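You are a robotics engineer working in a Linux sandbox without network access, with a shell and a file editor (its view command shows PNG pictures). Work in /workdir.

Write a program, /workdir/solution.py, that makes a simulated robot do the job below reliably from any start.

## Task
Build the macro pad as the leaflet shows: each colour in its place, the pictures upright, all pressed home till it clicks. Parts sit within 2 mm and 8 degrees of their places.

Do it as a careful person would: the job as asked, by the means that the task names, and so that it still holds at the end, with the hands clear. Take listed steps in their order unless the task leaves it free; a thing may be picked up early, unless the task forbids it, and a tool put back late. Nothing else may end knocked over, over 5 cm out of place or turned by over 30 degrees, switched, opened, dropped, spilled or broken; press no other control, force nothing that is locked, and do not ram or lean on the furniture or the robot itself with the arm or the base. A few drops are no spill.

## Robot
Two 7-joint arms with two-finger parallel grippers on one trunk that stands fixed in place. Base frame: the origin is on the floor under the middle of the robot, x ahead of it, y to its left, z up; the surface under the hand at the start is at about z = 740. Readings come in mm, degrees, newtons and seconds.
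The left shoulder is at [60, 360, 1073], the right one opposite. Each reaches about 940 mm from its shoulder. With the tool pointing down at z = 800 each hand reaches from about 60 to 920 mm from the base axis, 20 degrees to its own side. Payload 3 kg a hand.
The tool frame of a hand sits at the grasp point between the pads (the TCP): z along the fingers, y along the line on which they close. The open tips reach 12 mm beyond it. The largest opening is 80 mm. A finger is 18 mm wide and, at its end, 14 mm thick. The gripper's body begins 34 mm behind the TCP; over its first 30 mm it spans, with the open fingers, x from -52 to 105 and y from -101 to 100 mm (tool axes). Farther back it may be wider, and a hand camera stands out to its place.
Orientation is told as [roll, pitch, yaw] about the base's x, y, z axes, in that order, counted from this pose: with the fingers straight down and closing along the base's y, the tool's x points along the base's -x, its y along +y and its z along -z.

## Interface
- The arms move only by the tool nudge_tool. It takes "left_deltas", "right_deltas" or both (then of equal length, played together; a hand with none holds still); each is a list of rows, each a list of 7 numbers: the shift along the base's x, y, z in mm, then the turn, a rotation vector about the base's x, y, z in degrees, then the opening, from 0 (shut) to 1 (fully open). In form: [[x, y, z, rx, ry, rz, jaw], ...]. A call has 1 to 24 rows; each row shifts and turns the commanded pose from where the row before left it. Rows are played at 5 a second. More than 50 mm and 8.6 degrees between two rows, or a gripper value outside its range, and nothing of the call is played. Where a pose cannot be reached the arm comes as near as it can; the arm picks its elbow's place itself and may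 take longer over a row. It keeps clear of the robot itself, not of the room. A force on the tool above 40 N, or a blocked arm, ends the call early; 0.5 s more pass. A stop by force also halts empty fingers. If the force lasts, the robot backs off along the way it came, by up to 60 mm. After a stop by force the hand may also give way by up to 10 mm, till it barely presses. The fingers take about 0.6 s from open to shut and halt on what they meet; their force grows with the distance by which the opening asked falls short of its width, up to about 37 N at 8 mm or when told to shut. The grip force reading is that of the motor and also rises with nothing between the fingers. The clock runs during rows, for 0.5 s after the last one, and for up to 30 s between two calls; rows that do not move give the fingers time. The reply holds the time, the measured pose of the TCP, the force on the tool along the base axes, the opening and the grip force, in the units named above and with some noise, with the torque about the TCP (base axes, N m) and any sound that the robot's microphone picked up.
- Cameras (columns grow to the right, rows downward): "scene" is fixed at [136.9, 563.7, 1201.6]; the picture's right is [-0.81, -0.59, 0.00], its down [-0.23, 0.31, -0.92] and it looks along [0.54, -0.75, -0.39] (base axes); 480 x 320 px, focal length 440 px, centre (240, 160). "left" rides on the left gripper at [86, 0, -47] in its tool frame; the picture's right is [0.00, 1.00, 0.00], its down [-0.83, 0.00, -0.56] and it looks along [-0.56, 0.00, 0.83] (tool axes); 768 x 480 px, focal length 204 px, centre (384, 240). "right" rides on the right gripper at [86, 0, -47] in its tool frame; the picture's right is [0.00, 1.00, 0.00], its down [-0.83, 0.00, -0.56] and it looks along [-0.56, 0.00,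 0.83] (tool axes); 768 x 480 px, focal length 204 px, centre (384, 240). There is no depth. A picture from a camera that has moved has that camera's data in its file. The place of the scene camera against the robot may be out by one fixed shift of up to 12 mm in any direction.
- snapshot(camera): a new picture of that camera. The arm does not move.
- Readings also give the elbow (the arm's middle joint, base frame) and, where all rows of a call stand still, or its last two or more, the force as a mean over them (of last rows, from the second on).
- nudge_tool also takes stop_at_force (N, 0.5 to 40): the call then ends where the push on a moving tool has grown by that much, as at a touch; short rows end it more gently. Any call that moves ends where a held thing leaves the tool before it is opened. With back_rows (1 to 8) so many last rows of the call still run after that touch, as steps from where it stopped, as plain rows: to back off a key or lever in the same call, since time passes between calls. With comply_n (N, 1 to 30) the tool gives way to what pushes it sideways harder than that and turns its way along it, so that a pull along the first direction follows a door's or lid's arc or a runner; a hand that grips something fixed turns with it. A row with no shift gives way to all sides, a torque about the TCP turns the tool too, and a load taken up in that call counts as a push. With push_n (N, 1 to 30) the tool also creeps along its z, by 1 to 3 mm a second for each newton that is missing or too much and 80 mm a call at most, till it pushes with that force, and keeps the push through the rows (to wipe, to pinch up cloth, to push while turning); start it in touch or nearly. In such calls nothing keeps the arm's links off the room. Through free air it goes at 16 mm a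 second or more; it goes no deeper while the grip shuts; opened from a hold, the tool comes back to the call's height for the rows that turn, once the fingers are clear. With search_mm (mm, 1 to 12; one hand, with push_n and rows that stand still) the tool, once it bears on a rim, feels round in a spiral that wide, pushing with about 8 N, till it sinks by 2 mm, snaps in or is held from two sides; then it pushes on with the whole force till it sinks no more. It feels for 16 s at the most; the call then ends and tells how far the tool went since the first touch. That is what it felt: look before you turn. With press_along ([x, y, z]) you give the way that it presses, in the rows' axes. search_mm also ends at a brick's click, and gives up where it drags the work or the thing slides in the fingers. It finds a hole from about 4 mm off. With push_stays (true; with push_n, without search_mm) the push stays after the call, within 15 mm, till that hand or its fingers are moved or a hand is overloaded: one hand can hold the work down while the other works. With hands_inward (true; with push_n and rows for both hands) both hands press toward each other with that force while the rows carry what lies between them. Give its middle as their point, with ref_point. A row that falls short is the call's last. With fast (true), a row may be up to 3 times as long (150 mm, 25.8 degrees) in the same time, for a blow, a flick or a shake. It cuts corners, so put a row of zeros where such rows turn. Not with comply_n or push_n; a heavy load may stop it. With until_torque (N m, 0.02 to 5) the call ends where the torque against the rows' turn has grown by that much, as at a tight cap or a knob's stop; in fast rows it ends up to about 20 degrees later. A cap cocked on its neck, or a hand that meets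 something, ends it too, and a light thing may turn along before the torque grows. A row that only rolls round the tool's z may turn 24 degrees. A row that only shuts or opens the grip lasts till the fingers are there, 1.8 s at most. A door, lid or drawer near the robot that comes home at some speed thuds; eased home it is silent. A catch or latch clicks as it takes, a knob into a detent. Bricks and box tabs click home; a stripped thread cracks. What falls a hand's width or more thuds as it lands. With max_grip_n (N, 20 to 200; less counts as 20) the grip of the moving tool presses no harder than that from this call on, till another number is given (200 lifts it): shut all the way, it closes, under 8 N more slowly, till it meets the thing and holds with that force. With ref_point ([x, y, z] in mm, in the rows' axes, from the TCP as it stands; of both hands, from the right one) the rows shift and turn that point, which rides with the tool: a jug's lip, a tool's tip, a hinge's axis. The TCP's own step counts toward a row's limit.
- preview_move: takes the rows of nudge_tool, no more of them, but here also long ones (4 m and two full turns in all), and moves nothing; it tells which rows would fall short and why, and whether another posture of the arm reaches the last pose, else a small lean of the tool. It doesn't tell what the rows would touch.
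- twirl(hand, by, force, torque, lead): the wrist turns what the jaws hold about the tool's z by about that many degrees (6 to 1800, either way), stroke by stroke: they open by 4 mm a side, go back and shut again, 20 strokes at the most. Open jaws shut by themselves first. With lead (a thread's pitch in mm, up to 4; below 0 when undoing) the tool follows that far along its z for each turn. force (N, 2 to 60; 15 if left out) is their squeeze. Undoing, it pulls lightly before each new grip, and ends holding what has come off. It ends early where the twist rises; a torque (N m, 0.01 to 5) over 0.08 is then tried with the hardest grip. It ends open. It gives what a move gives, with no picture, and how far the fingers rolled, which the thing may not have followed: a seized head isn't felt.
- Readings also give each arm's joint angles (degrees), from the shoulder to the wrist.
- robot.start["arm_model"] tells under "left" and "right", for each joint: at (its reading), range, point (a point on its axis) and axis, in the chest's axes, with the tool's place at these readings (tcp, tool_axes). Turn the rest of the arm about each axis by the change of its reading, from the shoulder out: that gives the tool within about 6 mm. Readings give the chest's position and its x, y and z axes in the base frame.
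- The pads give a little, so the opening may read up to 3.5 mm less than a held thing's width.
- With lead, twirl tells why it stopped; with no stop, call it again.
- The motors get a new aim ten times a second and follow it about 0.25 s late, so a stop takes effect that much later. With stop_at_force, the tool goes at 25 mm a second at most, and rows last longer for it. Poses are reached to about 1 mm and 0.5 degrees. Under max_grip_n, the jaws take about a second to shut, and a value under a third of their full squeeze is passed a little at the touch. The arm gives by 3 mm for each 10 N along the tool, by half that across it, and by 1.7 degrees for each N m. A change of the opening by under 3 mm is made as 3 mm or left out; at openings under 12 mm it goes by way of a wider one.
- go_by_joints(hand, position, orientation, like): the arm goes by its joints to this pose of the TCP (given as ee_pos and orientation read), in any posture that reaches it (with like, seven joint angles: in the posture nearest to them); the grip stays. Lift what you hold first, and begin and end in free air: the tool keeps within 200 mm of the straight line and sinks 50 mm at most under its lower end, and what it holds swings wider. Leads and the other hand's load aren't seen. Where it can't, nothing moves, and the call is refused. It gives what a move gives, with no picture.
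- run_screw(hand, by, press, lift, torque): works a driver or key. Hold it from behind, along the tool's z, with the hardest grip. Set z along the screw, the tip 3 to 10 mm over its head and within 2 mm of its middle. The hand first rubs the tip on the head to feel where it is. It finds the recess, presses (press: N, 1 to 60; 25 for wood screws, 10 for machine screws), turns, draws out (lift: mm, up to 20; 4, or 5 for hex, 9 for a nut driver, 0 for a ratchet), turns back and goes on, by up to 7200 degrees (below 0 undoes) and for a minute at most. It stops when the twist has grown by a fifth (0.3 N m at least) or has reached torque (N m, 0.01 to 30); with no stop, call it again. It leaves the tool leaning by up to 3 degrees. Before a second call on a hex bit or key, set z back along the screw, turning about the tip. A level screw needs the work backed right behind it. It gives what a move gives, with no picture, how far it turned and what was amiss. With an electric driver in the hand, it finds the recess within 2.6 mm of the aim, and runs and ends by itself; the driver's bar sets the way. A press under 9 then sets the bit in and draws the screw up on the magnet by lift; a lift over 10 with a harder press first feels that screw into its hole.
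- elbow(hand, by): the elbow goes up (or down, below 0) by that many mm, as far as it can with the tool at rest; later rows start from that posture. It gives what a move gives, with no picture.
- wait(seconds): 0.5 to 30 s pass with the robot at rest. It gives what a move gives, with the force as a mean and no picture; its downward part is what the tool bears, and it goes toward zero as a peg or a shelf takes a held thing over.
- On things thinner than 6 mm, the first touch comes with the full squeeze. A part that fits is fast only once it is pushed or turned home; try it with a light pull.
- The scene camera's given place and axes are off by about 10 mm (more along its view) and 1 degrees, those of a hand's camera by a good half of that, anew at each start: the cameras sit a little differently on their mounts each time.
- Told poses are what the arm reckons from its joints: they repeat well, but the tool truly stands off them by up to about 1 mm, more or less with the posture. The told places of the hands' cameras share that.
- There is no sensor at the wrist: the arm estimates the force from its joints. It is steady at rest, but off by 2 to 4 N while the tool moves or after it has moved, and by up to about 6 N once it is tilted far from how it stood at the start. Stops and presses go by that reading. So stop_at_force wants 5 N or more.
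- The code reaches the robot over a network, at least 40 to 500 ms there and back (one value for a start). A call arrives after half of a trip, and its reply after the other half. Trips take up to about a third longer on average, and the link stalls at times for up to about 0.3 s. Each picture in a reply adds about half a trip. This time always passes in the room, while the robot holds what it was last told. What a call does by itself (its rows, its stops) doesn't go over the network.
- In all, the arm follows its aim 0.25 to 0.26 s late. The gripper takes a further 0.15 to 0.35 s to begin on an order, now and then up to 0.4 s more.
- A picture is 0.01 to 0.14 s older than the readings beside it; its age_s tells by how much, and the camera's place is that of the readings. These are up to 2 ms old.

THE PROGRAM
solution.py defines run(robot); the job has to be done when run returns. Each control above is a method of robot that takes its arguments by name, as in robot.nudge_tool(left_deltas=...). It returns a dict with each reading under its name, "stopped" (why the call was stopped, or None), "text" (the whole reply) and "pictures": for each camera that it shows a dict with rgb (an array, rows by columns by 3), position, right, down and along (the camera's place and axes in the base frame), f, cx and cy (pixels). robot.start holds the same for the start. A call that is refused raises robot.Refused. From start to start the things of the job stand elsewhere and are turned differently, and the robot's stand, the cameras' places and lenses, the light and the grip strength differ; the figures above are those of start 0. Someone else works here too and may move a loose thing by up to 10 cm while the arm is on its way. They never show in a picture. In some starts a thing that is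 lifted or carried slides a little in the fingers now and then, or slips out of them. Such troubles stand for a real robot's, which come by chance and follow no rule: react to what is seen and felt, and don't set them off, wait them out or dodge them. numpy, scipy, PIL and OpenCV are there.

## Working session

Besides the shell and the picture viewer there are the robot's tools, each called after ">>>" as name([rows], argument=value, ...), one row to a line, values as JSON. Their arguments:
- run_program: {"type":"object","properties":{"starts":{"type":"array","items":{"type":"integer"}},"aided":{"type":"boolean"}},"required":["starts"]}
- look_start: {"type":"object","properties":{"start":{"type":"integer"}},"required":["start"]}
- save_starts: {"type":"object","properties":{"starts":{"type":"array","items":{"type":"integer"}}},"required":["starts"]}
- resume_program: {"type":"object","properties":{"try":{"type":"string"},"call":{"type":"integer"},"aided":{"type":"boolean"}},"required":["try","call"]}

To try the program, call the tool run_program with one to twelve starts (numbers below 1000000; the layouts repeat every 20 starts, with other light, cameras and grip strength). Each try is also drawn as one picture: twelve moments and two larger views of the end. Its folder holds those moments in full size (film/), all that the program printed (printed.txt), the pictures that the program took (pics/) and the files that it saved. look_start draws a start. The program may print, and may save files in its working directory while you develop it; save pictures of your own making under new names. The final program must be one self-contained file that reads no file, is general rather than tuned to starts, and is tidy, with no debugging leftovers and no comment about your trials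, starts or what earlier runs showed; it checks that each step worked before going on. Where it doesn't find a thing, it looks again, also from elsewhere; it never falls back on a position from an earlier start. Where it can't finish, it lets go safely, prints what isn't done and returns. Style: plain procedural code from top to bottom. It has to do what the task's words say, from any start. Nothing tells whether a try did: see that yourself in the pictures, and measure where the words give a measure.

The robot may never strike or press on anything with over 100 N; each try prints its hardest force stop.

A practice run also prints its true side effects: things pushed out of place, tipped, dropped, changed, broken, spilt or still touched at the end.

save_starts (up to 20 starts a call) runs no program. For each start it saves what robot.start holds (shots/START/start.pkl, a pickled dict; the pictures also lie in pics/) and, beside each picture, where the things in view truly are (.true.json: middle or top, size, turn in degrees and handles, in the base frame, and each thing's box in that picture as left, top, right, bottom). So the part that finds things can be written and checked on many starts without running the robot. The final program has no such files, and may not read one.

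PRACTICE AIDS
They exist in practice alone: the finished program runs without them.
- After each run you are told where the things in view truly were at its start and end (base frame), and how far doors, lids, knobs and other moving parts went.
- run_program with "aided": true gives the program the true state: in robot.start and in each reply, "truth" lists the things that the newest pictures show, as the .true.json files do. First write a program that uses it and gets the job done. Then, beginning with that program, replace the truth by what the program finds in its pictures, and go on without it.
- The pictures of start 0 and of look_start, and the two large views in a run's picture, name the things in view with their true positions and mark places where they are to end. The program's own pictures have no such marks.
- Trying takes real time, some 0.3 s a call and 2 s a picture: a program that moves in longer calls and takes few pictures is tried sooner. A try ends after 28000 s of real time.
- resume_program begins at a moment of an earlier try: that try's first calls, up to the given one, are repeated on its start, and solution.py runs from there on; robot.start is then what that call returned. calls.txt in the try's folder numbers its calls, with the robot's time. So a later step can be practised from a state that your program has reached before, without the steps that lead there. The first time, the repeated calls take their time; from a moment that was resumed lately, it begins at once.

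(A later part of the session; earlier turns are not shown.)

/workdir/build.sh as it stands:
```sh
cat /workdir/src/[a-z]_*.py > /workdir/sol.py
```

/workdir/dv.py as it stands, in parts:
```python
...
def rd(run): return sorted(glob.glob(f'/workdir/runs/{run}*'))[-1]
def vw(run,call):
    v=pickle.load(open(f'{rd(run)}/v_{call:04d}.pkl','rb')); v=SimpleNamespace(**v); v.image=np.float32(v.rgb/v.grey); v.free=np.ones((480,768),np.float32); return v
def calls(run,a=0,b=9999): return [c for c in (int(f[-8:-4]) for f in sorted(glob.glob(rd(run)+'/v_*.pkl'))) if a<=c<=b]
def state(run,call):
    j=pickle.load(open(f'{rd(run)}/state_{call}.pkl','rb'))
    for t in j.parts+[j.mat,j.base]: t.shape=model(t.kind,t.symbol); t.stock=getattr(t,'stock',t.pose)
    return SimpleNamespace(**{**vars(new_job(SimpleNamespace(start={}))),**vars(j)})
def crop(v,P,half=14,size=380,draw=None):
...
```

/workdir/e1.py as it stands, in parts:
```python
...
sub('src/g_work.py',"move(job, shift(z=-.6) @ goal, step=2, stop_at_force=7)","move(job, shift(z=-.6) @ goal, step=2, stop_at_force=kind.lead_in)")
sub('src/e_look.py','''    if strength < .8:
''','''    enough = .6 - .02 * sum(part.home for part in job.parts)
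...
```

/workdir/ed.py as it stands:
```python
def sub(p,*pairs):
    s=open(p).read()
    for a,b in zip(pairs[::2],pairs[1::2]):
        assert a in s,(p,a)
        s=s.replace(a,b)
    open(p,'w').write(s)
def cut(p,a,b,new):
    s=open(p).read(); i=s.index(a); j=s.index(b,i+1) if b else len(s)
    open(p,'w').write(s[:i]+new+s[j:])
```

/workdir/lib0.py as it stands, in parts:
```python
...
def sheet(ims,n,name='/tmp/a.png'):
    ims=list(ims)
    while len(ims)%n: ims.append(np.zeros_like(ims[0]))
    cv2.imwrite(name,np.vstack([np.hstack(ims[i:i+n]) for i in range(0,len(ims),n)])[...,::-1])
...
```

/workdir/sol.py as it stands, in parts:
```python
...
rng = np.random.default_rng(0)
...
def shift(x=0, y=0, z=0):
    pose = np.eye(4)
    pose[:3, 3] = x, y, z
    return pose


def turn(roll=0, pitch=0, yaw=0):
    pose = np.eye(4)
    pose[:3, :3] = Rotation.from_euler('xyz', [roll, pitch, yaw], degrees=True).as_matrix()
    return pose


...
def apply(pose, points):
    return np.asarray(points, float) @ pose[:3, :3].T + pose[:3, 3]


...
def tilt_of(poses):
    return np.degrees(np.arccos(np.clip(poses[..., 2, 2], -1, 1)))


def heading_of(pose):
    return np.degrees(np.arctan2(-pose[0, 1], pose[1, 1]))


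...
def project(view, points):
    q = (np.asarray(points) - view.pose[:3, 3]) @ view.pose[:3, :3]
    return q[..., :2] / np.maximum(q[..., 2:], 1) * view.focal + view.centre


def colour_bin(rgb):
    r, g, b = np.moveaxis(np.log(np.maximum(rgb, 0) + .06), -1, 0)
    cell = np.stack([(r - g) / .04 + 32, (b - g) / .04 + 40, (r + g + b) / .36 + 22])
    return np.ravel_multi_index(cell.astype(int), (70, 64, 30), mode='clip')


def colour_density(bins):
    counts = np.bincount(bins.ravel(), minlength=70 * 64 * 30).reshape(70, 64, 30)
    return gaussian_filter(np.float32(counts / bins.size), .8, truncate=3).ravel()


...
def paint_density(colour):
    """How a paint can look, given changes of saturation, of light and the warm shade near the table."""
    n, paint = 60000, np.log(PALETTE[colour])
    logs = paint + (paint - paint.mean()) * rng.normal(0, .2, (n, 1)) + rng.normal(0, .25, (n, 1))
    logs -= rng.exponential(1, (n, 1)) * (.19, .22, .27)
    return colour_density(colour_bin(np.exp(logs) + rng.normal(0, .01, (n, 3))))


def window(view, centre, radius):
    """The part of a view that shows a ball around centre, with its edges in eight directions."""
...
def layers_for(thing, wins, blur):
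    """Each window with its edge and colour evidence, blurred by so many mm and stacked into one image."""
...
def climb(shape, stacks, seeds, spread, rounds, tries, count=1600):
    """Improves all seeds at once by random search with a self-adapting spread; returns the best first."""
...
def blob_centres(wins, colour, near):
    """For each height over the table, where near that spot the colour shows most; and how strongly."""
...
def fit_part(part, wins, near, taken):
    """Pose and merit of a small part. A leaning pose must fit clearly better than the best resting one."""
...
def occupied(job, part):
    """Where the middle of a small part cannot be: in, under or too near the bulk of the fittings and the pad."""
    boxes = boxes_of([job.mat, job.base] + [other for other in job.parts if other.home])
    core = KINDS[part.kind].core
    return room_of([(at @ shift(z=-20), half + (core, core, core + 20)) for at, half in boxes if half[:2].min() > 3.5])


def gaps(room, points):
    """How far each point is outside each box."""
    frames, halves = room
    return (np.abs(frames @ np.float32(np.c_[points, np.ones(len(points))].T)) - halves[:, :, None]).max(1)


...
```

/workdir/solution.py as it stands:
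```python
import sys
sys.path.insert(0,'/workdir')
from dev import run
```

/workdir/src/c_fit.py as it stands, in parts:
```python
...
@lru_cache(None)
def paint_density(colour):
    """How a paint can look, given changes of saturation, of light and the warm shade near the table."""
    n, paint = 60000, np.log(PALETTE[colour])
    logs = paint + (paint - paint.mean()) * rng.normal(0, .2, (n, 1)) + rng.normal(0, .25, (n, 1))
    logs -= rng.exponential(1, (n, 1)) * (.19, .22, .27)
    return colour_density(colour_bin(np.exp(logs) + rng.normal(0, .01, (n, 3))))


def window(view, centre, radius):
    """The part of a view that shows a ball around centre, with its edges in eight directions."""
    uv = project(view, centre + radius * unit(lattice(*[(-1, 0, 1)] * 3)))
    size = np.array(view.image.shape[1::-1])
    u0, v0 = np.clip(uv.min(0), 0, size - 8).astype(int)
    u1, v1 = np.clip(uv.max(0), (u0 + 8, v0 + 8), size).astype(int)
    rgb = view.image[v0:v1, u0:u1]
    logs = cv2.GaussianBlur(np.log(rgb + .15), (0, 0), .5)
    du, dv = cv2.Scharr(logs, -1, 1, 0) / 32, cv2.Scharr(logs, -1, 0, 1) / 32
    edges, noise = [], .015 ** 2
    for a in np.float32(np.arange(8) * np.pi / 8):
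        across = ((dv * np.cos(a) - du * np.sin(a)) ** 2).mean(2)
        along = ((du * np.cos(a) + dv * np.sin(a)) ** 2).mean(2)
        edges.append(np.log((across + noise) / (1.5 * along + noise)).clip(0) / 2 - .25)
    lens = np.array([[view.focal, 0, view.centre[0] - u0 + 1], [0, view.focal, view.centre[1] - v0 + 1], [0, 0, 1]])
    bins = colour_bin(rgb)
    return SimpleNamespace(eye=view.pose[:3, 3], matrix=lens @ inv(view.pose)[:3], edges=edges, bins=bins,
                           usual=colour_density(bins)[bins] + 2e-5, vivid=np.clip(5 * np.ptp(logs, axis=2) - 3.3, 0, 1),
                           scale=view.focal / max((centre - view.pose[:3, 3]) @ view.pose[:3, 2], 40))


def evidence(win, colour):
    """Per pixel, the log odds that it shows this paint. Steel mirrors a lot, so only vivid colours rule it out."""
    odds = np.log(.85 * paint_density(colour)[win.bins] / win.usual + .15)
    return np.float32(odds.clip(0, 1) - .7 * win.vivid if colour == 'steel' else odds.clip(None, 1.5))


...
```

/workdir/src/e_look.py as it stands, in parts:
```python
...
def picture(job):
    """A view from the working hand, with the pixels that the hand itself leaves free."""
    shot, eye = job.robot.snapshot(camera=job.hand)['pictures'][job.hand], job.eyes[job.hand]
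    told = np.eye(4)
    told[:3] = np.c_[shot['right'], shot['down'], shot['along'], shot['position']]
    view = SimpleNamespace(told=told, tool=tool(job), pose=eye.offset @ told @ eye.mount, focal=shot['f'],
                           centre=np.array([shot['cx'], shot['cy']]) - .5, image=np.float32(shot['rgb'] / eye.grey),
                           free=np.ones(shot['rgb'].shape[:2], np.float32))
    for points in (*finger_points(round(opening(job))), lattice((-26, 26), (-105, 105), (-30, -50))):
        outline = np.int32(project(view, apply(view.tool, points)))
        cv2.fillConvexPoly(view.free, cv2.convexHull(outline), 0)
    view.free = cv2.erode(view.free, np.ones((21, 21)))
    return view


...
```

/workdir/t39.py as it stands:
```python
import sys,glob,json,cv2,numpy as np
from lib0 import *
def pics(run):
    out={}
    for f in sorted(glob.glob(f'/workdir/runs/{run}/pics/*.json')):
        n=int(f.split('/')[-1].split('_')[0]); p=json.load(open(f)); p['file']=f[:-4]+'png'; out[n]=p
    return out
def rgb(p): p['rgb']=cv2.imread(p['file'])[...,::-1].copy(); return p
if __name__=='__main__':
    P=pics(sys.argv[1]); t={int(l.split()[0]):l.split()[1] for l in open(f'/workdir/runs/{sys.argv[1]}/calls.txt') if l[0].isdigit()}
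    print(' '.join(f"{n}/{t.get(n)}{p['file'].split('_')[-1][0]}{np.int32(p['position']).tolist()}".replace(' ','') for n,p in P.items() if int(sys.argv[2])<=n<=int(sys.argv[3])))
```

View /tmp/a.png

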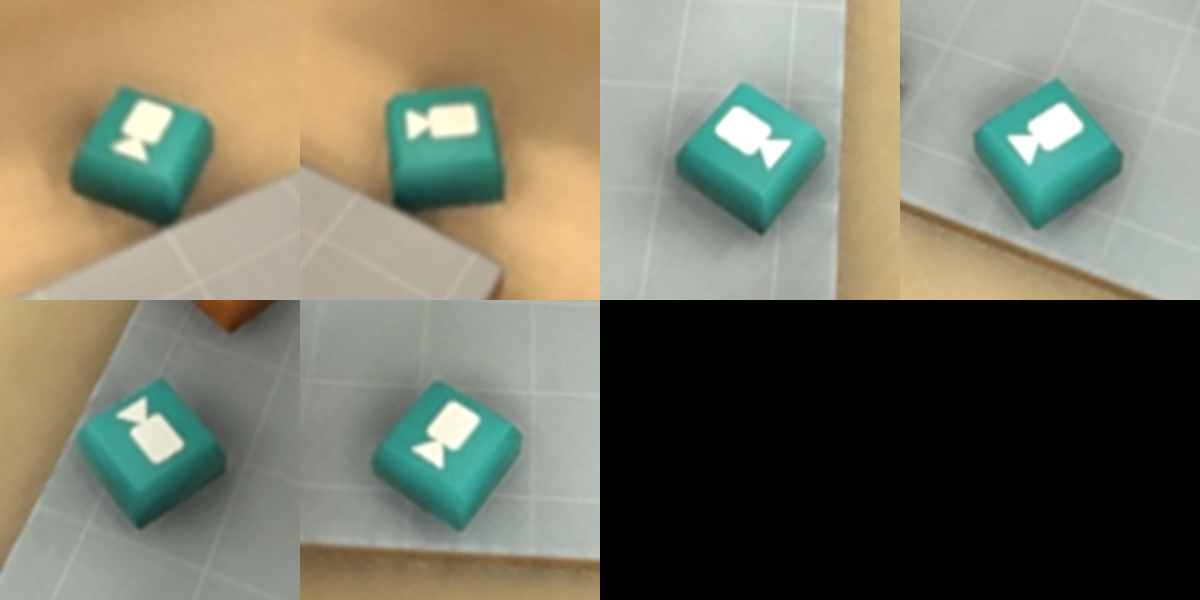

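```bash
cd /workdir && cat > t40.py <<'E'
from dv import *
import sol
for run,st,a,b in (('049_start137',790,790,795),('049_start121',672,672,677)):
    job=state(run,st); part=[p for p in job.parts if 'teal' in p.name][0]
    views=[vw(run,c) for c in calls(run,a,b)]
    print(run,'prior',part.pose[:3,3],tilt_of(part.pose),heading_of(part.pose),[v.pose[:3,3] for v in views])
    near=part.pose[:3,3]; wins=[window(v,near,38) for v in views]
    for k in range(4):
        pose,m=fit_part(part,wins,near,occupied(job,part)); print('  ',pose[:3,3],round(tilt_of(pose)),round(heading_of(pose)),round(m))
    fine=layers_for(part,wins,0)
    T=shift(780,-195,745.3)@turn(yaw=127) if '137' in run else part.pose
    s,m=climb(part.shape,fine,np.array([T]),np.array([1,1,1,0,0,5])*.5,12,48); print('  truth',s[0][:3,3],heading_of(s[0]),m, gaps(occupied(job,part),s[:,:3,3]).min())
    print('  blob',blob_centres(wins,'teal',near)[0][[5,13,20]],blob_centres(wins,'teal',near)[1], job.mat.pose[:3,3],heading_of(job.mat.pose))
E
python3 t40.py
```

```text
049_start137 prior [ 779.5 -194.1  745.6] 4.90455619685548e-06 127.2306525545203 [array([ 708.9, -156.9,  849.1]), array([ 709.3, -237. ,  848.8])]
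   [ 779.2 -193.9  743.8] 180 -140 385
   [ 779.2 -193.9  743.8] 180 -140 385
   [ 779.3 -193.9  743.8] 180 -140 385
   [ 779.3 -193.9  743.8] 180 -140 385
  truth [ 780.1 -193.8  745.4] 127.62125106895061 [344.5] 13.135315
  blob [[ 775.5 -194.1  745. ]
 [ 770.5 -195.1  753. ]
 [ 767.5 -196.1  760. ]] 0.7794879 [655.   70.7 748. ] -90.0187160951799
049_start121 prior [ 610.3 -105.7  753. ] 3.078324659199975e-06 147.64352724394504 [array([605.6, -56.5, 852.7]), array([ 564.5, -124.2,  852.9])]
   [ 609.8 -105.5  749.6] 180 -121 0
   [ 609.9 -105.6  753.4] 2 148 429
   [ 609.8 -105.5  749.5] 180 -121 0
   [ 609.7 -105.5  749.6] 180 -121 0
  truth [ 609.9 -105.6  753.4] 147.91586453155705 [407.9] 3.3851318
  blob [[ 609.3 -104.7  745. ]
 [ 608.3 -100.7  753. ]
 [ 606.3  -99.7  760. ]] 0.7167452 [705.2  20.4 748. ] -90.00067400345094
```

```bash
cd /workdir && cat > t41.py <<'E'
from dv import *
import sol
for run,st,a,b,T in (('049_start137',790,790,795,shift(780.1,-193.8,745.4)@turn(yaw=127.6)),('049_start121',672,672,681,shift(609.9,-105.6,753.4)@turn(yaw=147.9))):
    for c in calls(run,a,b):
        v=vw(run,c); out=[]
        for q in ((-1.5,0,5.5),(0,5.5,5.5)):
            u=np.int32(project(v,apply(T,q))+.5); px=v.image[u[1],u[0]]
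            w=window(v,T[:3,3],38); b_=colour_bin(px[None])[0]
            col='white' if q[1]==0 else 'teal'
            out.append((v.rgb[u[1],u[0]].tolist(),np.round(px,2).tolist(),float(paint_density(col)[b_].round(6)),float(colour_density(w.bins)[b_].round(6))))
        print(c,v.grey,str(out).replace('0000000','')[:330])
E
python3 t41.py | sed -E 's/([0-9]\.[0-9]{6})[0-9]+/\1/g'; sed -n 1,60p t36.py
```

```text
792 [167.7 155.7 139.3] [([254, 254, 225], [1.519999, 1.629999, 1.620000], 5.491036e-05, 0.000609), ([75, 177, 158], [0.449999, 1.139999, 1.129999], 0.000579, 0.000222)]
794 [167.7 155.7 139.3] [([255, 250, 218], [1.519999, 1.610000, 1.559999], 5.491036e-05, 0.000539), ([83, 173, 154], [0.5, 1.110000, 1.110000], 0.000678, 0.000423)]
674 [167.6 173.4 165. ] [([255, 255, 255], [1.519999, 1.470000, 1.549999], 3.899999e-05, 0.002295), ([70, 182, 169], [0.419999, 1.049999, 1.019999], 0.001184, 0.000500)]
676 [167.6 173.4 165. ] [([255, 255, 255], [1.519999, 1.470000, 1.549999], 3.899999e-05, 0.001060), ([75, 183, 171], [0.449999, 1.059999, 1.039999], 0.001444, 0.000475)]
678 [167.6 173.4 165. ] [([232, 230, 210], [1.379999, 1.330000, 1.269999], 0.007778, 0.000577), ([61, 158, 146], [0.360000, 0.910000, 0.879999], 0.002369, 0.000768)]
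680 [167.6 173.4 165. ] [([251, 248, 227], [1.5, 1.429999, 1.379999], 0.005365, 0.000501), ([71, 176, 163], [0.419999, 1.009999, 0.990000], 0.001444, 0.000487)]
import sys,re,os
from dv import *
import sol
from multiprocessing import Pool
def one(a):
    run,st,c,name,pos,tilt,true,tt,m=a
    j=state(run,st); part=[p for p in j.parts if p.name==name][0]; cs=calls(run,c-6,c)[-2:]
    if len(cs)<2: return None
    if part.pose is not None and norm(part.pose[:3,3]-pos)>6: part.pose=None
    p,mm=fit_part(part,[window(vw(run,k),pos,38) for k in cs],pos,occupied(j,part))
    cen=apply(p,(part.shape.corners.max(0)+part.shape.corners.min(0))/2)
    return run,c,name,'old m',m,'t',tilt,'new m',round(mm),'t',round(tilt_of(p)),'true t',tt,'d',(p[:3,3]-pos).round(1)
if __name__=='__main__':
    todo=[]
    for f in sorted(glob.glob('runs/03[3-9]*/log.txt')+glob.glob('runs/04*/log.txt')):
        run=f.split('/')[1]; st=None
        for l in open(f):
            m=re.match(r' *(\d+) +\d+ install',l)
            if m: st=int(m[1])
            m=re.search(r'^ *(\d+) .*examine True (.*?) \[(.*?)\] h(\S+) t(\d+) on_place (\w+) off .*\| err \[(.*?)\] yaw (\S+) tilt (\d+) m(\S+)',l)
            if m and st and re.search(sys.argv[1],l) and os.path.exists(f'runs/{run}/state_{st}.pkl') and 'start55' not in run:
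                pos=np.array(m[3].split(),float); todo.append((run,st,int(m[1]),m[2],pos,int(m[5]),None,int(m[9]),int(m[10])))
    todo=todo[::int(sys.argv[2])]; print(len(todo)); dm=[]
    with Pool(2) as p:
        for r in p.imap(one,todo):
            if not r: continue
            dm.append(r[8]-r[4])
            if norm(r[-1])>1 or abs(r[6]-r[10])>4 or r[8]<r[4]-40: print(*r)
    print(np.percentile(dm,[0,10,50,90,100]))
```

```bash
cd /workdir && grep -n "paint_density\|usual=\|free=np.ones" src/*.py && python3 - <<'E'
from ed import *
sub('src/c_fit.py','''def paint_density(colour):
    """How a paint can look, given changes of saturation, of light and the warm shade near the table."""''','''def paint_density(colour, ceiling):
    """How a paint can look, given changes of saturation and light, warm shade and the camera's overexposure."""''',
'''    return colour_density(colour_bin(np.exp(logs) + rng.normal(0, .01, (n, 3))))''','''    return colour_density(colour_bin(np.minimum(np.exp(logs) + rng.normal(0, .01, (n, 3)), ceiling)))''',
'paint_density(colour)[win.bins]','paint_density(colour, win.ceiling)[win.bins]',
'''                           scale=view.focal / max((centre - view.pose[:3, 3]) @ view.pose[:3, 2], 40))''','''                           scale=view.focal / max((centre - view.pose[:3, 3]) @ view.pose[:3, 2], 40),
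                           ceiling=view.ceiling)''')
sub('src/e_look.py',"free=np.ones(shot['rgb'].shape[:2], np.float32))","ceiling=tuple(255 / eye.grey), free=np.ones(shot['rgb'].shape[:2], np.float32))")
sub('dv.py',"v.free=np.ones((480,768),np.float32); return v","v.free=np.ones((480,768),np.float32); v.ceiling=tuple(255/v.grey); return v")
E
sh build.sh && python3 t40.py | grep -v blob; nproc
```

```text
src/c_fit.py:20:def paint_density(colour):
src/c_fit.py:45:                           usual=colour_density(bins)[bins] + 2e-5, vivid=np.clip(5 * np.ptp(logs, axis=2) - 3.3, 0, 1),
src/c_fit.py:51:    odds = np.log(.85 * paint_density(colour)[win.bins] / win.usual + .15)
src/e_look.py:10:                           free=np.ones(shot['rgb'].shape[:2], np.float32))
049_start137 prior [ 779.5 -194.1  745.6] 4.90455619685548e-06 127.2306525545203 [array([ 708.9, -156.9,  849.1]), array([ 709.3, -237. ,  848.8])]
   [ 780.  -193.7  745.5] 0 128 617
   [ 779.9 -193.7  745.6] 0 128 609
   [ 780.  -193.7  745.5] 0 128 616
   [ 780.  -193.7  745.5] 0 128 616
  truth [ 779.9 -193.7  745.6] 127.58658523504221 [607.9] 13.004578
 [ 770.5 -195.1  753. ]
 [ 767.5 -196.1  760. ]] 0.7794943 [655.   70.7 748. ] -90.0187160951799
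049_start121 prior [ 610.3 -105.7  753. ] 3.078324659199975e-06 147.64352724394504 [array([605.6, -56.5, 852.7]), array([ 564.5, -124.2,  852.9])]
   [ 609.9 -105.6  753.4] 0 148 743
   [ 609.9 -105.6  753.5] 0 148 742
   [ 609.8 -105.6  753.5] 0 148 742
   [ 609.9 -105.6  753.4] 0 148 742
  truth [ 609.8 -105.6  753.5] 147.77117543418078 [738.9] 3.4850464
 [ 608.3 -100.7  753. ]
 [ 606.3  -99.7  760. ]] 0.71356606 [705.2  20.4 748. ] -90.00067400345094
2
```

```bash
cd /workdir && time python3 t36.py 'keycap|switch \[|knob' 3 2>&1 | tail -30 | cut -c1-170
```

```text
204
035_start46 787 volume knob old m 189 t 0 new m 147 t 0 true t 0 d [-0.4 -0.  -2.3]
[-42.  -2.   1.   6. 626.]
real	1m27.274s
user	2m36.792s
sys	0m12.530s
```

```bash
cd /workdir && sed -e 's/if norm(r\[-1\])>1 or abs(r\[6\]-r\[10\])>4 or r\[8\]<r\[4\]-40: print/if norm(r[-1])>1 or abs(r[6]-r[10])>4 or r[8]<330: print/' t36.py > t42.py && python3 t42.py 'knob' 1 | cut -c1-150; python3 - <<'E'
from dv import *
ims=[]
for c in calls('035_start46',781,787)[-2:]:
    v=vw('035_start46',c); j=state('035_start46',max(int(f.split('_')[-1][:-4]) for f in glob.glob(rd('035_start46')+'/state_*')))
    ims.append(crop(v,(j.base.pose@j.parts[-1].place)[:3,3],24,300))
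sheet(ims,2)
E
```

```text
52
033_start41 1399 volume knob old m 293 t 0 new m 294 t 0 true t 0 d [-0.2 -0.1  0.3]
035_start44 1125 volume knob old m 419 t 0 new m 429 t 0 true t 0 d [ 0.3 -0.3  1.1]
035_start46 787 volume knob old m 189 t 0 new m 184 t 0 true t 0 d [ 0. -0. -0.]
036_start51 761 volume knob old m 203 t 0 new m 206 t 0 true t 0 d [-0.   0.   0.1]
036_start52 1078 volume knob old m 192 t 0 new m 187 t 0 true t 0 d [-0.  -0.1  0. ]
036_start52 1084 volume knob old m 195 t 0 new m 198 t 0 true t 0 d [-0.1  0.   0. ]
036_start52 1090 volume knob old m 198 t 0 new m 206 t 0 true t 0 d [-0.   0.1  0. ]
036_start52 1096 volume knob old m 178 t 0 new m 179 t 0 true t 0 d [-0.2 -0.1 -0.1]
041_start56 1299 volume knob old m 370 t 85 new m 498 t 118 true t 85 d [-0.2 -0.7  5. ]
041_start56 1334 volume knob old m 598 t 85 new m 588 t 85 true t 85 d [1.1 0.5 1. ]
041_start57 1377 volume knob old m 191 t 0 new m 187 t 0 true t 0 d [ 0.1  0.1 -2.8]
049_start121 870 volume knob old m 165 t 0 new m 170 t 0 true t 0 d [ 0.7  0.3 -0.5]
049_start137 984 volume knob old m 177 t 0 new m 175 t 0 true t 0 d [ 0.1 -0.  -0. ]
049_start138 747 volume knob old m 252 t 0 new m 254 t 0 true t 0 d [-0.3  0.1  0.2]
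[-30.  -16.6  -0.5   8.  128. ]
```

View /tmp/a.png

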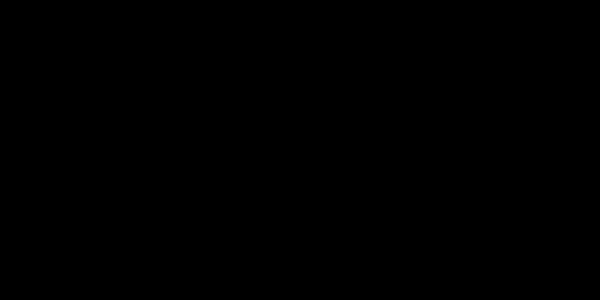

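```bash
cd /workdir && python3 - <<'E'
from dv import *
import re
ims=[]
for run,c in (('035_start46',787),('036_start51',761),('036_start52',1078),('049_start121',870),('049_start137',984),('041_start57',1377)):
    l=[l for l in open(rd(run)+'/log.txt') if re.match(rf' *{c} .*examine',l)][0]
    P=np.array(re.search(r'knob \[(.*?)\]',l)[1].split(),float); print(run,P)
    for k in calls(run,c-6,c)[-2:]: ims.append(crop(vw(run,k),P,26,280))
sheet(ims,4)
E
grep -h "recognise.*knob" runs/049*/log.txt runs/03[56]*/log.txt | sed -E 's/ +/ /g' | cut -c1-140
```

```text
035_start46 [796.7 -53.  749.8]
036_start51 [794.8 185.1 748.8]
036_start52 [775.5 -18.6 757.5]
049_start121 [826.7 -79.8 750.8]
049_start137 [794.8 232.6 749.7]
041_start57 [793.  231.5 751. ]
 122 218 recognise at [824. -78. 751.] volume knob m454 [826.9 -79.7 748.4] h1.4 t0 | err [-0.1 0.3 0.4] yaw 77.0 tilt 0
 126 240 recognise at [824. -97. 751.] volume knob m530 [826.9 -99.3 749.1] h-14.1 t0 | err [ 0.9 -1.3 1.1] yaw -111.0 tilt 0
 124 262 recognise at [706. 12. 751.] volume knob m491 [707. 7.3 755.8] h-23.1 t0 | err [ 0. 0.3 -0.2] yaw 21.0 tilt 0
 132 229 recognise at [790. 233. 751.] volume knob m467 [792.9 232.5 748.7] h38.7 t0 | err [-0.1 1.5 0.7] yaw -176.0 tilt 0
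 134 263 recognise at [ 776. -165. 751.] volume knob m549 [ 779.7 -166. 748.7] h-41.7 t0 | err [-0.3 1. 0.7] yaw -18.0 tilt 0
 136 254 recognise at [538. 267. 751.] volume knob m261 [519.4 276.4 766.4] h-3.8 t124 | err [-186.6 196.4 10.4] yaw 35.0 tilt 0
 168 303 recognise at [668. 237. 751.] volume knob m400 [673. 225. 767.3] h178.7 t81 | err [-33. 145. 11.3] yaw 35.0 tilt 0
 180 321 recognise at [668. 193. 751.] volume knob m312 [672. 196.4 762.6] h-177.3 t85 | err [-34. 116.4 6.6] yaw 35.0 tilt 0
 184 326 recognise at [706. 81. 751.] volume knob m454 [706.4 79.7 756.2] h-5.5 t0 | err [ 0.4 -0.3 0.2] yaw 35.0 tilt 0
 188 334 recognise at [670. 259. 751.] volume knob m278 [674. 268.1 767.5] h175.5 t85 | err [-32. 188.1 11.5] yaw 35.0 tilt 0
 180 360 recognise at [702. -13. 751.] volume knob m470 [705. -16. 755.7] h6.5 t0 | err [ 0. 0. -0.3] yaw 124.0 tilt 0
 92 178 recognise at [792. -55. 751.] volume knob m556 [795.5 -53.6 748.2] h8.8 t0 | err [-0.5 -0.6 0.2] yaw 143.0 tilt 0
 104 231 recognise at [650. 98. 751.] volume knob m387 [651.8 97.3 755.6] h-50.4 t0 | err [-0.2 0.3 -0.4] yaw -74.0 tilt 0
 117 259 recognise at [794. 185. 751.] volume knob m565 [795.6 184.4 748. ] h7.6 t0 | err [-0.4 -0.6 0. ] yaw -17.0 tilt 0
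 177 381 recognise at [ 282. -119. 751.] volume knob m273 [286.1 -99.6 754.5] h172.3 t44 | err [-509.9 -284.6 6.5] yaw -17.0 tilt 0
 118 232 recognise at [774. -20. 751.] volume knob m397 [775.3 -20.1 755.8] h5.8 t0 | err [-0.7 -0.1 -0.2] yaw -148.0 tilt 0
 132 292 recognise at [824. -80. 751.] volume knob m602 [832. -85.3 748.9] h-1.2 t0 | err [0. 0.7 0.9] yaw -138.0 tilt 0
 128 310 recognise at [706. 13. 751.] volume knob m537 [707.1 6.9 756.4] h-24.4 t0 | err [ 0.1 -0.1 0.4] yaw 21.0 tilt 0
```

View /tmp/a.png

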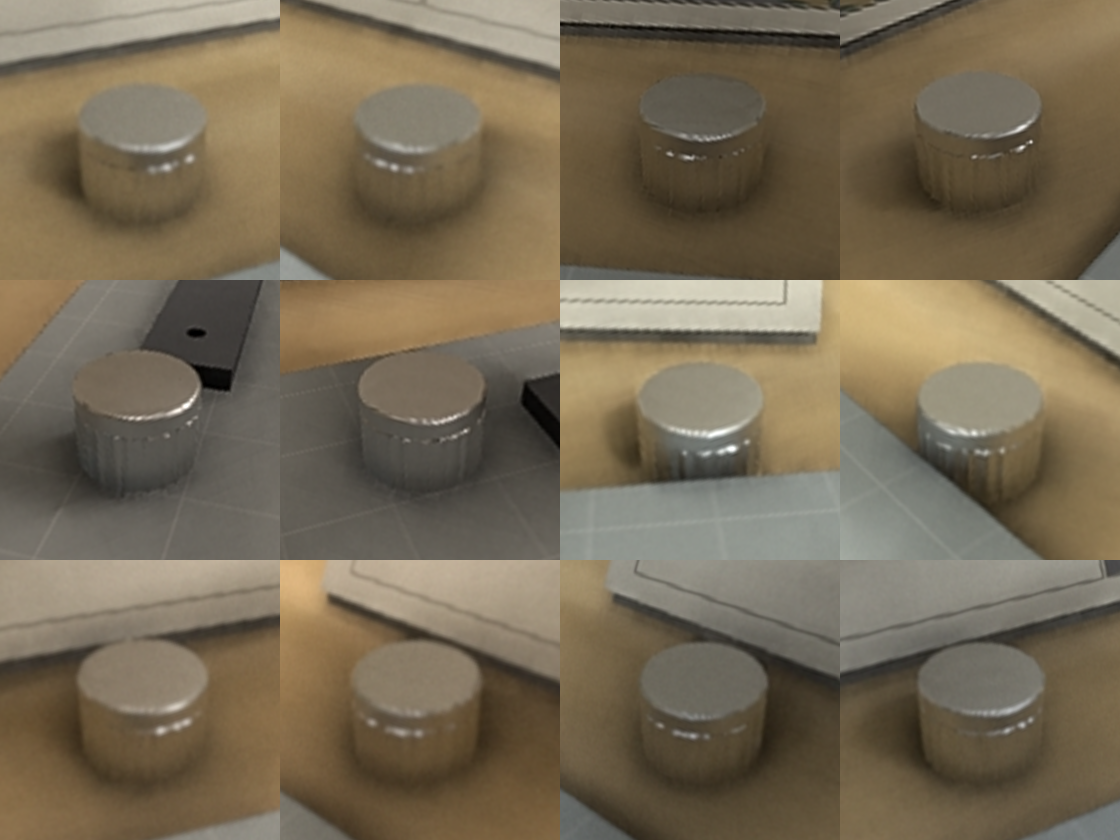

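```bash
cd /workdir && sh build.sh && awk 'length>120' sol.py | wc -l && cp sol.py solution.py && cp sol.py sol_v3.py
```

```text
0
```

>>> run_program(starts=[202,204,205,206,208,209])

```text
start 202: the program ran to its end; ended at 2512 s after 2088 calls; force stops 0; side effects: none; picture: runs/050_start202/film.png
truly, at the start (base frame, mm): circuit board middle [653.0, 115.0, 775.0], turned -90.0 degrees; switch plate middle [751.0, 115.0, 761.0], turned -90.0 degrees; volume knob middle [831.0, 133.0, 751.0], turned 94.0 degrees; red switch middle [681.0, -204.0, 757.0], turned -34.0 degrees; orange play keycap middle [601.0, -169.0, 753.0], turned 111.0 degrees; yellow switch middle [834.0, -36.0, 749.0], turned 46.0 degrees; teal camera keycap middle [598.0, 101.0, 753.0], turned -26.0 degrees; blue switch middle [645.0, -188.0, 757.0], turned 13.0 degrees; white bell keycap middle [643.0, -316.0, 753.0], turned -76.0 degrees; green switch middle [688.0, -326.0, 757.0], turned 129.0 degrees; red microphone keycap middle [764.0, -343.0, 753.0], turned -49.0 degrees; white switch middle [602.0, -83.0, 757.0], turned -36.0 degrees; pink heart keycap middle [612.0, -48.0, 753.0], turned -1.0 degrees; purple switch middle [847.0, -217.0, 749.0], turned 13.0 degrees; black flash keycap middle [601.0, -310.0, 753.0], turned 26.0 degrees; macro pad base middle [680.0, -80.0, 760.0], turned -90.0 degrees
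truly, at the end (base frame, mm): circuit board middle [680.0, -80.0, 777.0], turned -90.0 degrees; switch plate middle [680.0, -80.0, 768.0], turned -90.0 degrees; volume knob middle [831.0, 133.0, 751.0], turned 94.0 degrees; red switch middle [695.0, -34.0, 772.0], turned 0.0 degrees; orange play keycap middle [601.0, -169.0, 753.0], turned 111.0 degrees; yellow switch middle [695.0, -64.0, 772.0], turned 0.0 degrees; teal camera keycap middle [598.0, 101.0, 753.0], turned -26.0 degrees; blue switch middle [695.0, -94.0, 772.0], turned 1.0 degrees; white bell keycap middle [695.0, -94.0, 782.0], turned -90.0 degrees; green switch middle [665.0, -34.0, 772.0], turned 90.0 degrees; red microphone keycap middle [764.0, -343.0, 753.0], turned -49.0 degrees; white switch middle [665.0, -64.0, 772.0], turned 0.0 degrees; pink heart keycap middle [612.0, -48.0, 753.0], turned -1.0 degrees; purple switch middle [665.0, -94.0, 772.0], turned 180.0 degrees; black flash keycap middle [601.0, -310.0, 753.0], turned 26.0 degrees; teal t-shirt middle [730.0, 670.0, 742.0], its own corners (two of the hem, then the upper outer ends) [[363.0, 919.0, 742.0], [363.0, 421.0, 742.0], [913.0, 308.0, 741.0], [912.0, 1032.0, 741.0]], the middle of its top edge [1043.0, 670.0, 742.0], 100% lying open
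Not done: black flash keycap, teal camera keycap, pink heart keycap, orange play keycap, red microphone keycap, volume knob

start 204: the program ran to its end; ended at 1420 s after 796 calls; force stops 0; side effects: none; picture: runs/050_start204/film.png
truly, at the start (base frame, mm): circuit board middle [553.0, 215.0, 775.0], turned -90.0 degrees; switch plate middle [651.0, 215.0, 761.0], turned -90.0 degrees; volume knob middle [706.0, 80.0, 756.0], turned 35.0 degrees; red switch middle [569.0, -240.0, 757.0], turned 169.0 degrees; orange play keycap middle [476.0, -112.0, 745.0], turned 136.0 degrees; yellow switch middle [739.0, -19.0, 748.0], turned 3.0 degrees; teal camera keycap middle [477.0, -203.0, 745.0], turned 88.0 degrees; blue switch middle [480.0, 181.0, 749.0], turned -157.0 degrees; white bell keycap middle [573.0, -121.0, 753.0], turned 56.0 degrees; green switch middle [710.0, -207.0, 757.0], turned 116.0 degrees; red microphone keycap middle [498.0, -20.0, 753.0], turned 166.0 degrees; white switch middle [512.0, -209.0, 757.0], turned -164.0 degrees; pink heart keycap middle [509.0, 52.0, 753.0], turned -100.0 degrees; purple switch middle [675.0, -15.0, 757.0], turned 75.0 degrees; black flash keycap middle [651.0, -220.0, 753.0], turned 169.0 degrees; macro pad base middle [580.0, 20.0, 760.0], turned -90.0 degrees
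truly, at the end (base frame, mm): circuit board middle [580.0, 20.0, 777.0], turned -90.0 degrees; switch plate middle [580.0, 20.0, 768.0], turned -90.0 degrees; volume knob middle [580.0, -26.0, 785.0], turned 26.0 degrees; red switch middle [595.0, 66.0, 772.0], turned -180.0 degrees; orange play keycap middle [595.0, 66.0, 782.0], turned -90.0 degrees; yellow switch middle [595.0, 36.0, 772.0], turned 91.0 degrees; teal camera keycap middle [595.0, 36.0, 782.0], turned -89.0 degrees; blue switch middle [595.0, 6.0, 772.0], turned 90.0 degrees; white bell keycap middle [595.0, 6.0, 782.0], turned -89.0 degrees; green switch middle [565.0, 66.0, 772.0], turned 91.0 degrees; red microphone keycap middle [565.0, 66.0, 782.0], turned -89.0 degrees; pink heart keycap middle [565.0, 36.0, 782.0], turned -90.0 degrees; purple switch middle [565.0, 6.0, 772.0], turned 89.0 degrees; black flash keycap middle [565.0, 6.0, 782.0], turned -90.0 degrees; teal t-shirt middle [630.0, 770.0, 742.0], its own corners (two of the hem, then the upper outer ends) [[262.0, 1019.0, 742.0], [263.0, 521.0, 742.0], [812.0, 408.0, 741.0], [811.0, 1133.0, 741.0]], the middle of its top edge [943.0, 770.0, 742.0], 100% lying open; blue lead middle [770.0, -761.0, 743.0]
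The macro pad is built, with every part pressed home.

start 205: the program ran to its end; ended at 1913 s after 1021 calls; force stops 0; side effects: none; picture: runs/050_start205/film.png
truly, at the start (base frame, mm): circuit board middle [553.0, 215.0, 775.0], turned -90.0 degrees; switch plate middle [651.0, 215.0, 761.0], turned -90.0 degrees; volume knob middle [705.0, -16.0, 756.0], turned 124.0 degrees; red switch middle [479.0, -101.0, 749.0], turned 4.0 degrees; orange play keycap middle [512.0, 85.0, 753.0], turned 12.0 degrees; yellow switch middle [679.0, 108.0, 757.0], turned 135.0 degrees; teal camera keycap middle [478.0, 166.0, 745.0], turned 74.0 degrees; blue switch middle [513.0, 33.0, 757.0], turned -10.0 degrees; white bell keycap middle [552.0, -232.0, 753.0], turned 0.0 degrees; green switch middle [511.0, -62.0, 757.0], turned 92.0 degrees; red microphone keycap middle [550.0, -111.0, 753.0], turned 64.0 degrees; white switch middle [707.0, -227.0, 757.0], turned -155.0 degrees; pink heart keycap middle [744.0, -233.0, 745.0], turned 83.0 degrees; purple switch middle [754.0, -123.0, 748.0], turned 118.0 degrees; black flash keycap middle [589.0, -212.0, 753.0], turned 102.0 degrees; macro pad base middle [580.0, 20.0, 760.0], turned -90.0 degrees
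truly, at the end (base frame, mm): circuit board middle [580.0, 20.0, 777.0], turned -90.0 degrees; switch plate middle [580.0, 20.0, 768.0], turned -90.0 degrees; volume knob middle [580.0, -26.0, 785.0], turned -177.0 degrees; orange play keycap middle [595.0, 66.0, 782.0], turned -91.0 degrees; teal camera keycap middle [595.0, 36.0, 782.0], turned -90.0 degrees; white bell keycap middle [595.0, 6.0, 782.0], turned -93.0 degrees; red microphone keycap middle [565.0, 66.0, 782.0], turned -91.0 degrees; white switch middle [565.0, 36.0, 772.0], turned 180.0 degrees; pink heart keycap middle [565.0, 36.0, 782.0], turned -90.0 degrees; purple switch middle [565.0, 6.0, 772.0], turned 90.0 degrees; black flash keycap middle [565.0, 6.0, 782.0], turned -90.0 degrees; teal t-shirt middle [630.0, 770.0, 742.0], its own corners (two of the hem, then the upper outer ends) [[263.0, 1019.0, 742.0], [263.0, 521.0, 742.0], [813.0, 408.0, 741.0], [812.0, 1132.0, 741.0]], the middle of its top edge [943.0, 770.0, 742.0], 100% lying open; blue lead middle [770.0, -761.0, 743.0]; blue plug middle [874.0, -735.0, 747.0], turned -90.0 degrees; blue plug middle [874.0, -787.0, 747.0], turned -90.0 degrees
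The macro pad is built, with every part pressed home.

start 206: the program ran to its end; ended at 1475 s after 819 calls; force stops 0; side effects: none; picture: runs/050_start206/film.png
truly, at the start (base frame, mm): circuit board middle [603.0, 165.0, 775.0], turned -90.0 degrees; switch plate middle [701.0, 165.0, 761.0], turned -90.0 degrees; volume knob middle [796.0, -53.0, 748.0], turned 143.0 degrees; red switch middle [804.0, -274.0, 749.0], turned -112.0 degrees; orange play keycap middle [664.0, -292.0, 753.0], turned 46.0 degrees; yellow switch middle [781.0, -121.0, 748.0], turned -79.0 degrees; teal camera keycap middle [552.0, -4.0, 753.0], turned -137.0 degrees; blue switch middle [566.0, -56.0, 757.0], turned -27.0 degrees; white bell keycap middle [559.0, -99.0, 753.0], turned 71.0 degrees; green switch middle [531.0, -146.0, 749.0], turned 24.0 degrees; red microphone keycap middle [528.0, 58.0, 745.0], turned -42.0 degrees; white switch middle [530.0, -247.0, 748.0], turned 149.0 degrees; pink heart keycap middle [580.0, -288.0, 753.0], turned -157.0 degrees; purple switch middle [717.0, -105.0, 757.0], turned -37.0 degrees; black flash keycap middle [649.0, 123.0, 753.0], turned 5.0 degrees; macro pad base middle [630.0, -30.0, 760.0], turned -90.0 degrees
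truly, at the end (base frame, mm): circuit board middle [629.0, -30.0, 777.0], turned -90.0 degrees; switch plate middle [630.0, -30.0, 768.0], turned -90.0 degrees; volume knob middle [629.0, -76.0, 785.0], turned 149.0 degrees; red switch middle [645.0, 16.0, 772.0], turned -90.0 degrees; orange play keycap middle [645.0, 16.0, 782.0], turned -90.0 degrees; yellow switch middle [645.0, -14.0, 772.0], turned 180.0 degrees; teal camera keycap middle [645.0, -14.0, 782.0], turned -90.0 degrees; blue switch middle [645.0, -44.0, 772.0], turned 0.0 degrees; white bell keycap middle [645.0, -44.0, 782.0], turned -90.0 degrees; green switch middle [615.0, 16.0, 772.0], turned 90.0 degrees; red microphone keycap middle [615.0, 16.0, 782.0], turned -90.0 degrees; white switch middle [615.0, -14.0, 772.0], turned -89.0 degrees; pink heart keycap middle [615.0, -14.0, 782.0], turned -90.0 degrees; purple switch middle [615.0, -44.0, 772.0], turned 90.0 degrees; black flash keycap middle [615.0, -44.0, 782.0], turned -90.0 degrees; teal t-shirt middle [680.0, 720.0, 742.0], its own corners (two of the hem, then the upper outer ends) [[313.0, 969.0, 742.0], [313.0, 471.0, 742.0], [863.0, 358.0, 741.0], [862.0, 1082.0, 741.0]], the middle of its top edge [993.0, 720.0, 742.0], 100% lying open
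The macro pad is built, with every part pressed home.

start 208: the program ran to its end; ended at 1729 s after 1009 calls; force stops 0; side effects: none; picture: runs/050_start208/film.png
truly, at the start (base frame, mm): circuit board middle [553.0, 215.0, 775.0], turned -90.0 degrees; switch plate middle [651.0, 215.0, 761.0], turned -90.0 degrees; volume knob middle [652.0, 97.0, 756.0], turned -74.0 degrees; red switch middle [595.0, -82.0, 757.0], turned -20.0 degrees; orange play keycap middle [634.0, -240.0, 753.0], turned -109.0 degrees; yellow switch middle [733.0, -92.0, 749.0], turned -101.0 degrees; teal camera keycap middle [527.0, -110.0, 753.0], turned -180.0 degrees; blue switch middle [479.0, -25.0, 748.0], turned 174.0 degrees; white bell keycap middle [701.0, -215.0, 753.0], turned -30.0 degrees; green switch middle [475.0, -193.0, 749.0], turned -64.0 degrees; red microphone keycap middle [528.0, -244.0, 753.0], turned 87.0 degrees; white switch middle [586.0, -144.0, 757.0], turned 176.0 degrees; pink heart keycap middle [484.0, 51.0, 745.0], turned -176.0 degrees; purple switch middle [738.0, 97.0, 749.0], turned 9.0 degrees; black flash keycap middle [543.0, -164.0, 753.0], turned -47.0 degrees; macro pad base middle [580.0, 20.0, 760.0], turned -90.0 degrees
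truly, at the end (base frame, mm): circuit board middle [580.0, 20.0, 777.0], turned -90.0 degrees; switch plate middle [580.0, 20.0, 768.0], turned -90.0 degrees; volume knob middle [580.0, -26.0, 785.0], turned -59.0 degrees; red switch middle [595.0, 66.0, 772.0], turned 0.0 degrees; orange play keycap middle [595.0, 66.0, 782.0], turned -89.0 degrees; yellow switch middle [595.0, 36.0, 772.0], turned 0.0 degrees; teal camera keycap middle [595.0, 36.0, 782.0], turned -90.0 degrees; blue switch middle [595.0, 6.0, 772.0], turned 180.0 degrees; white bell keycap middle [595.0, 6.0, 782.0], turned -90.0 degrees; green switch middle [565.0, 66.0, 772.0], turned -90.0 degrees; red microphone keycap middle [565.0, 66.0, 782.0], turned -91.0 degrees; white switch middle [565.0, 36.0, 772.0], turned 89.0 degrees; pink heart keycap middle [565.0, 36.0, 782.0], turned -90.0 degrees; purple switch middle [565.0, 6.0, 772.0], turned 90.0 degrees; black flash keycap middle [565.0, 6.0, 782.0], turned -89.0 degrees; teal t-shirt middle [630.0, 770.0, 742.0], its own corners (two of the hem, then the upper outer ends) [[263.0, 1019.0, 742.0], [263.0, 521.0, 742.0], [813.0, 408.0, 741.0], [812.0, 1132.0, 741.0]], the middle of its top edge [943.0, 770.0, 742.0], 100% lying open
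The macro pad is built, with every part pressed home.

start 209: the program ran to its end; ended at 1495 s after 873 calls; force stops 0; side effects: none; picture: runs/050_start209/film.png
truly, at the start (base frame, mm): circuit board middle [553.0, 165.0, 775.0], turned -90.0 degrees; switch plate middle [651.0, 165.0, 761.0], turned -90.0 degrees; volume knob middle [682.0, 52.0, 756.0], turned 118.0 degrees; red switch middle [621.0, -181.0, 763.0], turned -54.0 degrees; orange play keycap middle [585.0, -183.0, 753.0], turned 130.0 degrees; yellow switch middle [747.0, -135.0, 749.0], turned 107.0 degrees; teal camera keycap middle [489.0, -260.0, 751.0], turned 69.0 degrees; blue switch middle [502.0, -59.0, 757.0], turned 59.0 degrees; white bell keycap middle [502.0, -14.0, 753.0], turned -168.0 degrees; green switch middle [537.0, -266.0, 757.0], turned 94.0 degrees; red microphone keycap middle [491.0, 55.0, 752.0], turned 119.0 degrees; white switch middle [564.0, -219.0, 757.0], turned 112.0 degrees; pink heart keycap middle [482.0, -170.0, 749.0], turned -111.0 degrees; purple switch middle [748.0, -24.0, 749.0], turned -16.0 degrees; black flash keycap middle [488.0, -120.0, 750.0], turned -95.0 degrees; macro pad base middle [580.0, -30.0, 760.0], turned -90.0 degrees
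truly, at the end (base frame, mm): circuit board middle [580.0, -30.0, 777.0], turned -90.0 degrees; switch plate middle [580.0, -30.0, 768.0], turned -90.0 degrees; volume knob middle [580.0, -76.0, 785.0], turned -167.0 degrees; red switch middle [595.0, 16.0, 772.0], turned -91.0 degrees; orange play keycap middle [595.0, 16.0, 782.0], turned -90.0 degrees; yellow switch middle [595.0, -14.0, 772.0], turned -180.0 degrees; teal camera keycap middle [595.0, -14.0, 782.0], turned -90.0 degrees; blue switch middle [595.0, -44.0, 772.0], turned 90.0 degrees; white bell keycap middle [595.0, -44.0, 782.0], turned -90.0 degrees; green switch middle [565.0, 16.0, 772.0], turned 90.0 degrees; red microphone keycap middle [565.0, 16.0, 782.0], turned -91.0 degrees; white switch middle [565.0, -14.0, 772.0], turned 180.0 degrees; pink heart keycap middle [565.0, -14.0, 782.0], turned -90.0 degrees; purple switch middle [565.0, -44.0, 772.0], turned 0.0 degrees; black flash keycap middle [565.0, -44.0, 782.0], turned -90.0 degrees; teal t-shirt middle [630.0, 720.0, 742.0], its own corners (two of the hem, then the upper outer ends) [[263.0, 969.0, 742.0], [263.0, 471.0, 742.0], [813.0, 358.0, 741.0], [812.0, 1082.0, 741.0]], the middle of its top edge [943.0, 720.0, 742.0], 100% lying open
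The macro pad is built, with every part pressed home.
```

```bash
cd /workdir && python3 - <<'E'
from t39 import *
P=pics('050_start202'); ns=sorted(P)
C=np.array([601,-310,758.5])
near=[n for n in ns if np.linalg.norm(np.array(P[n]['position'])-C)<100]
print(len(near),near[:30])
sheet([crop(rgb(P[n]),C,14,210) for n in near[:18]],6)
E
```

```text
721 [501, 544, 546, 548, 550, 552, 554, 556, 558, 560, 562, 564, 566, 568, 570, 572, 574, 576, 579, 585, 587, 589, 591, 593, 595, 597, 599, 601, 603, 605]
```

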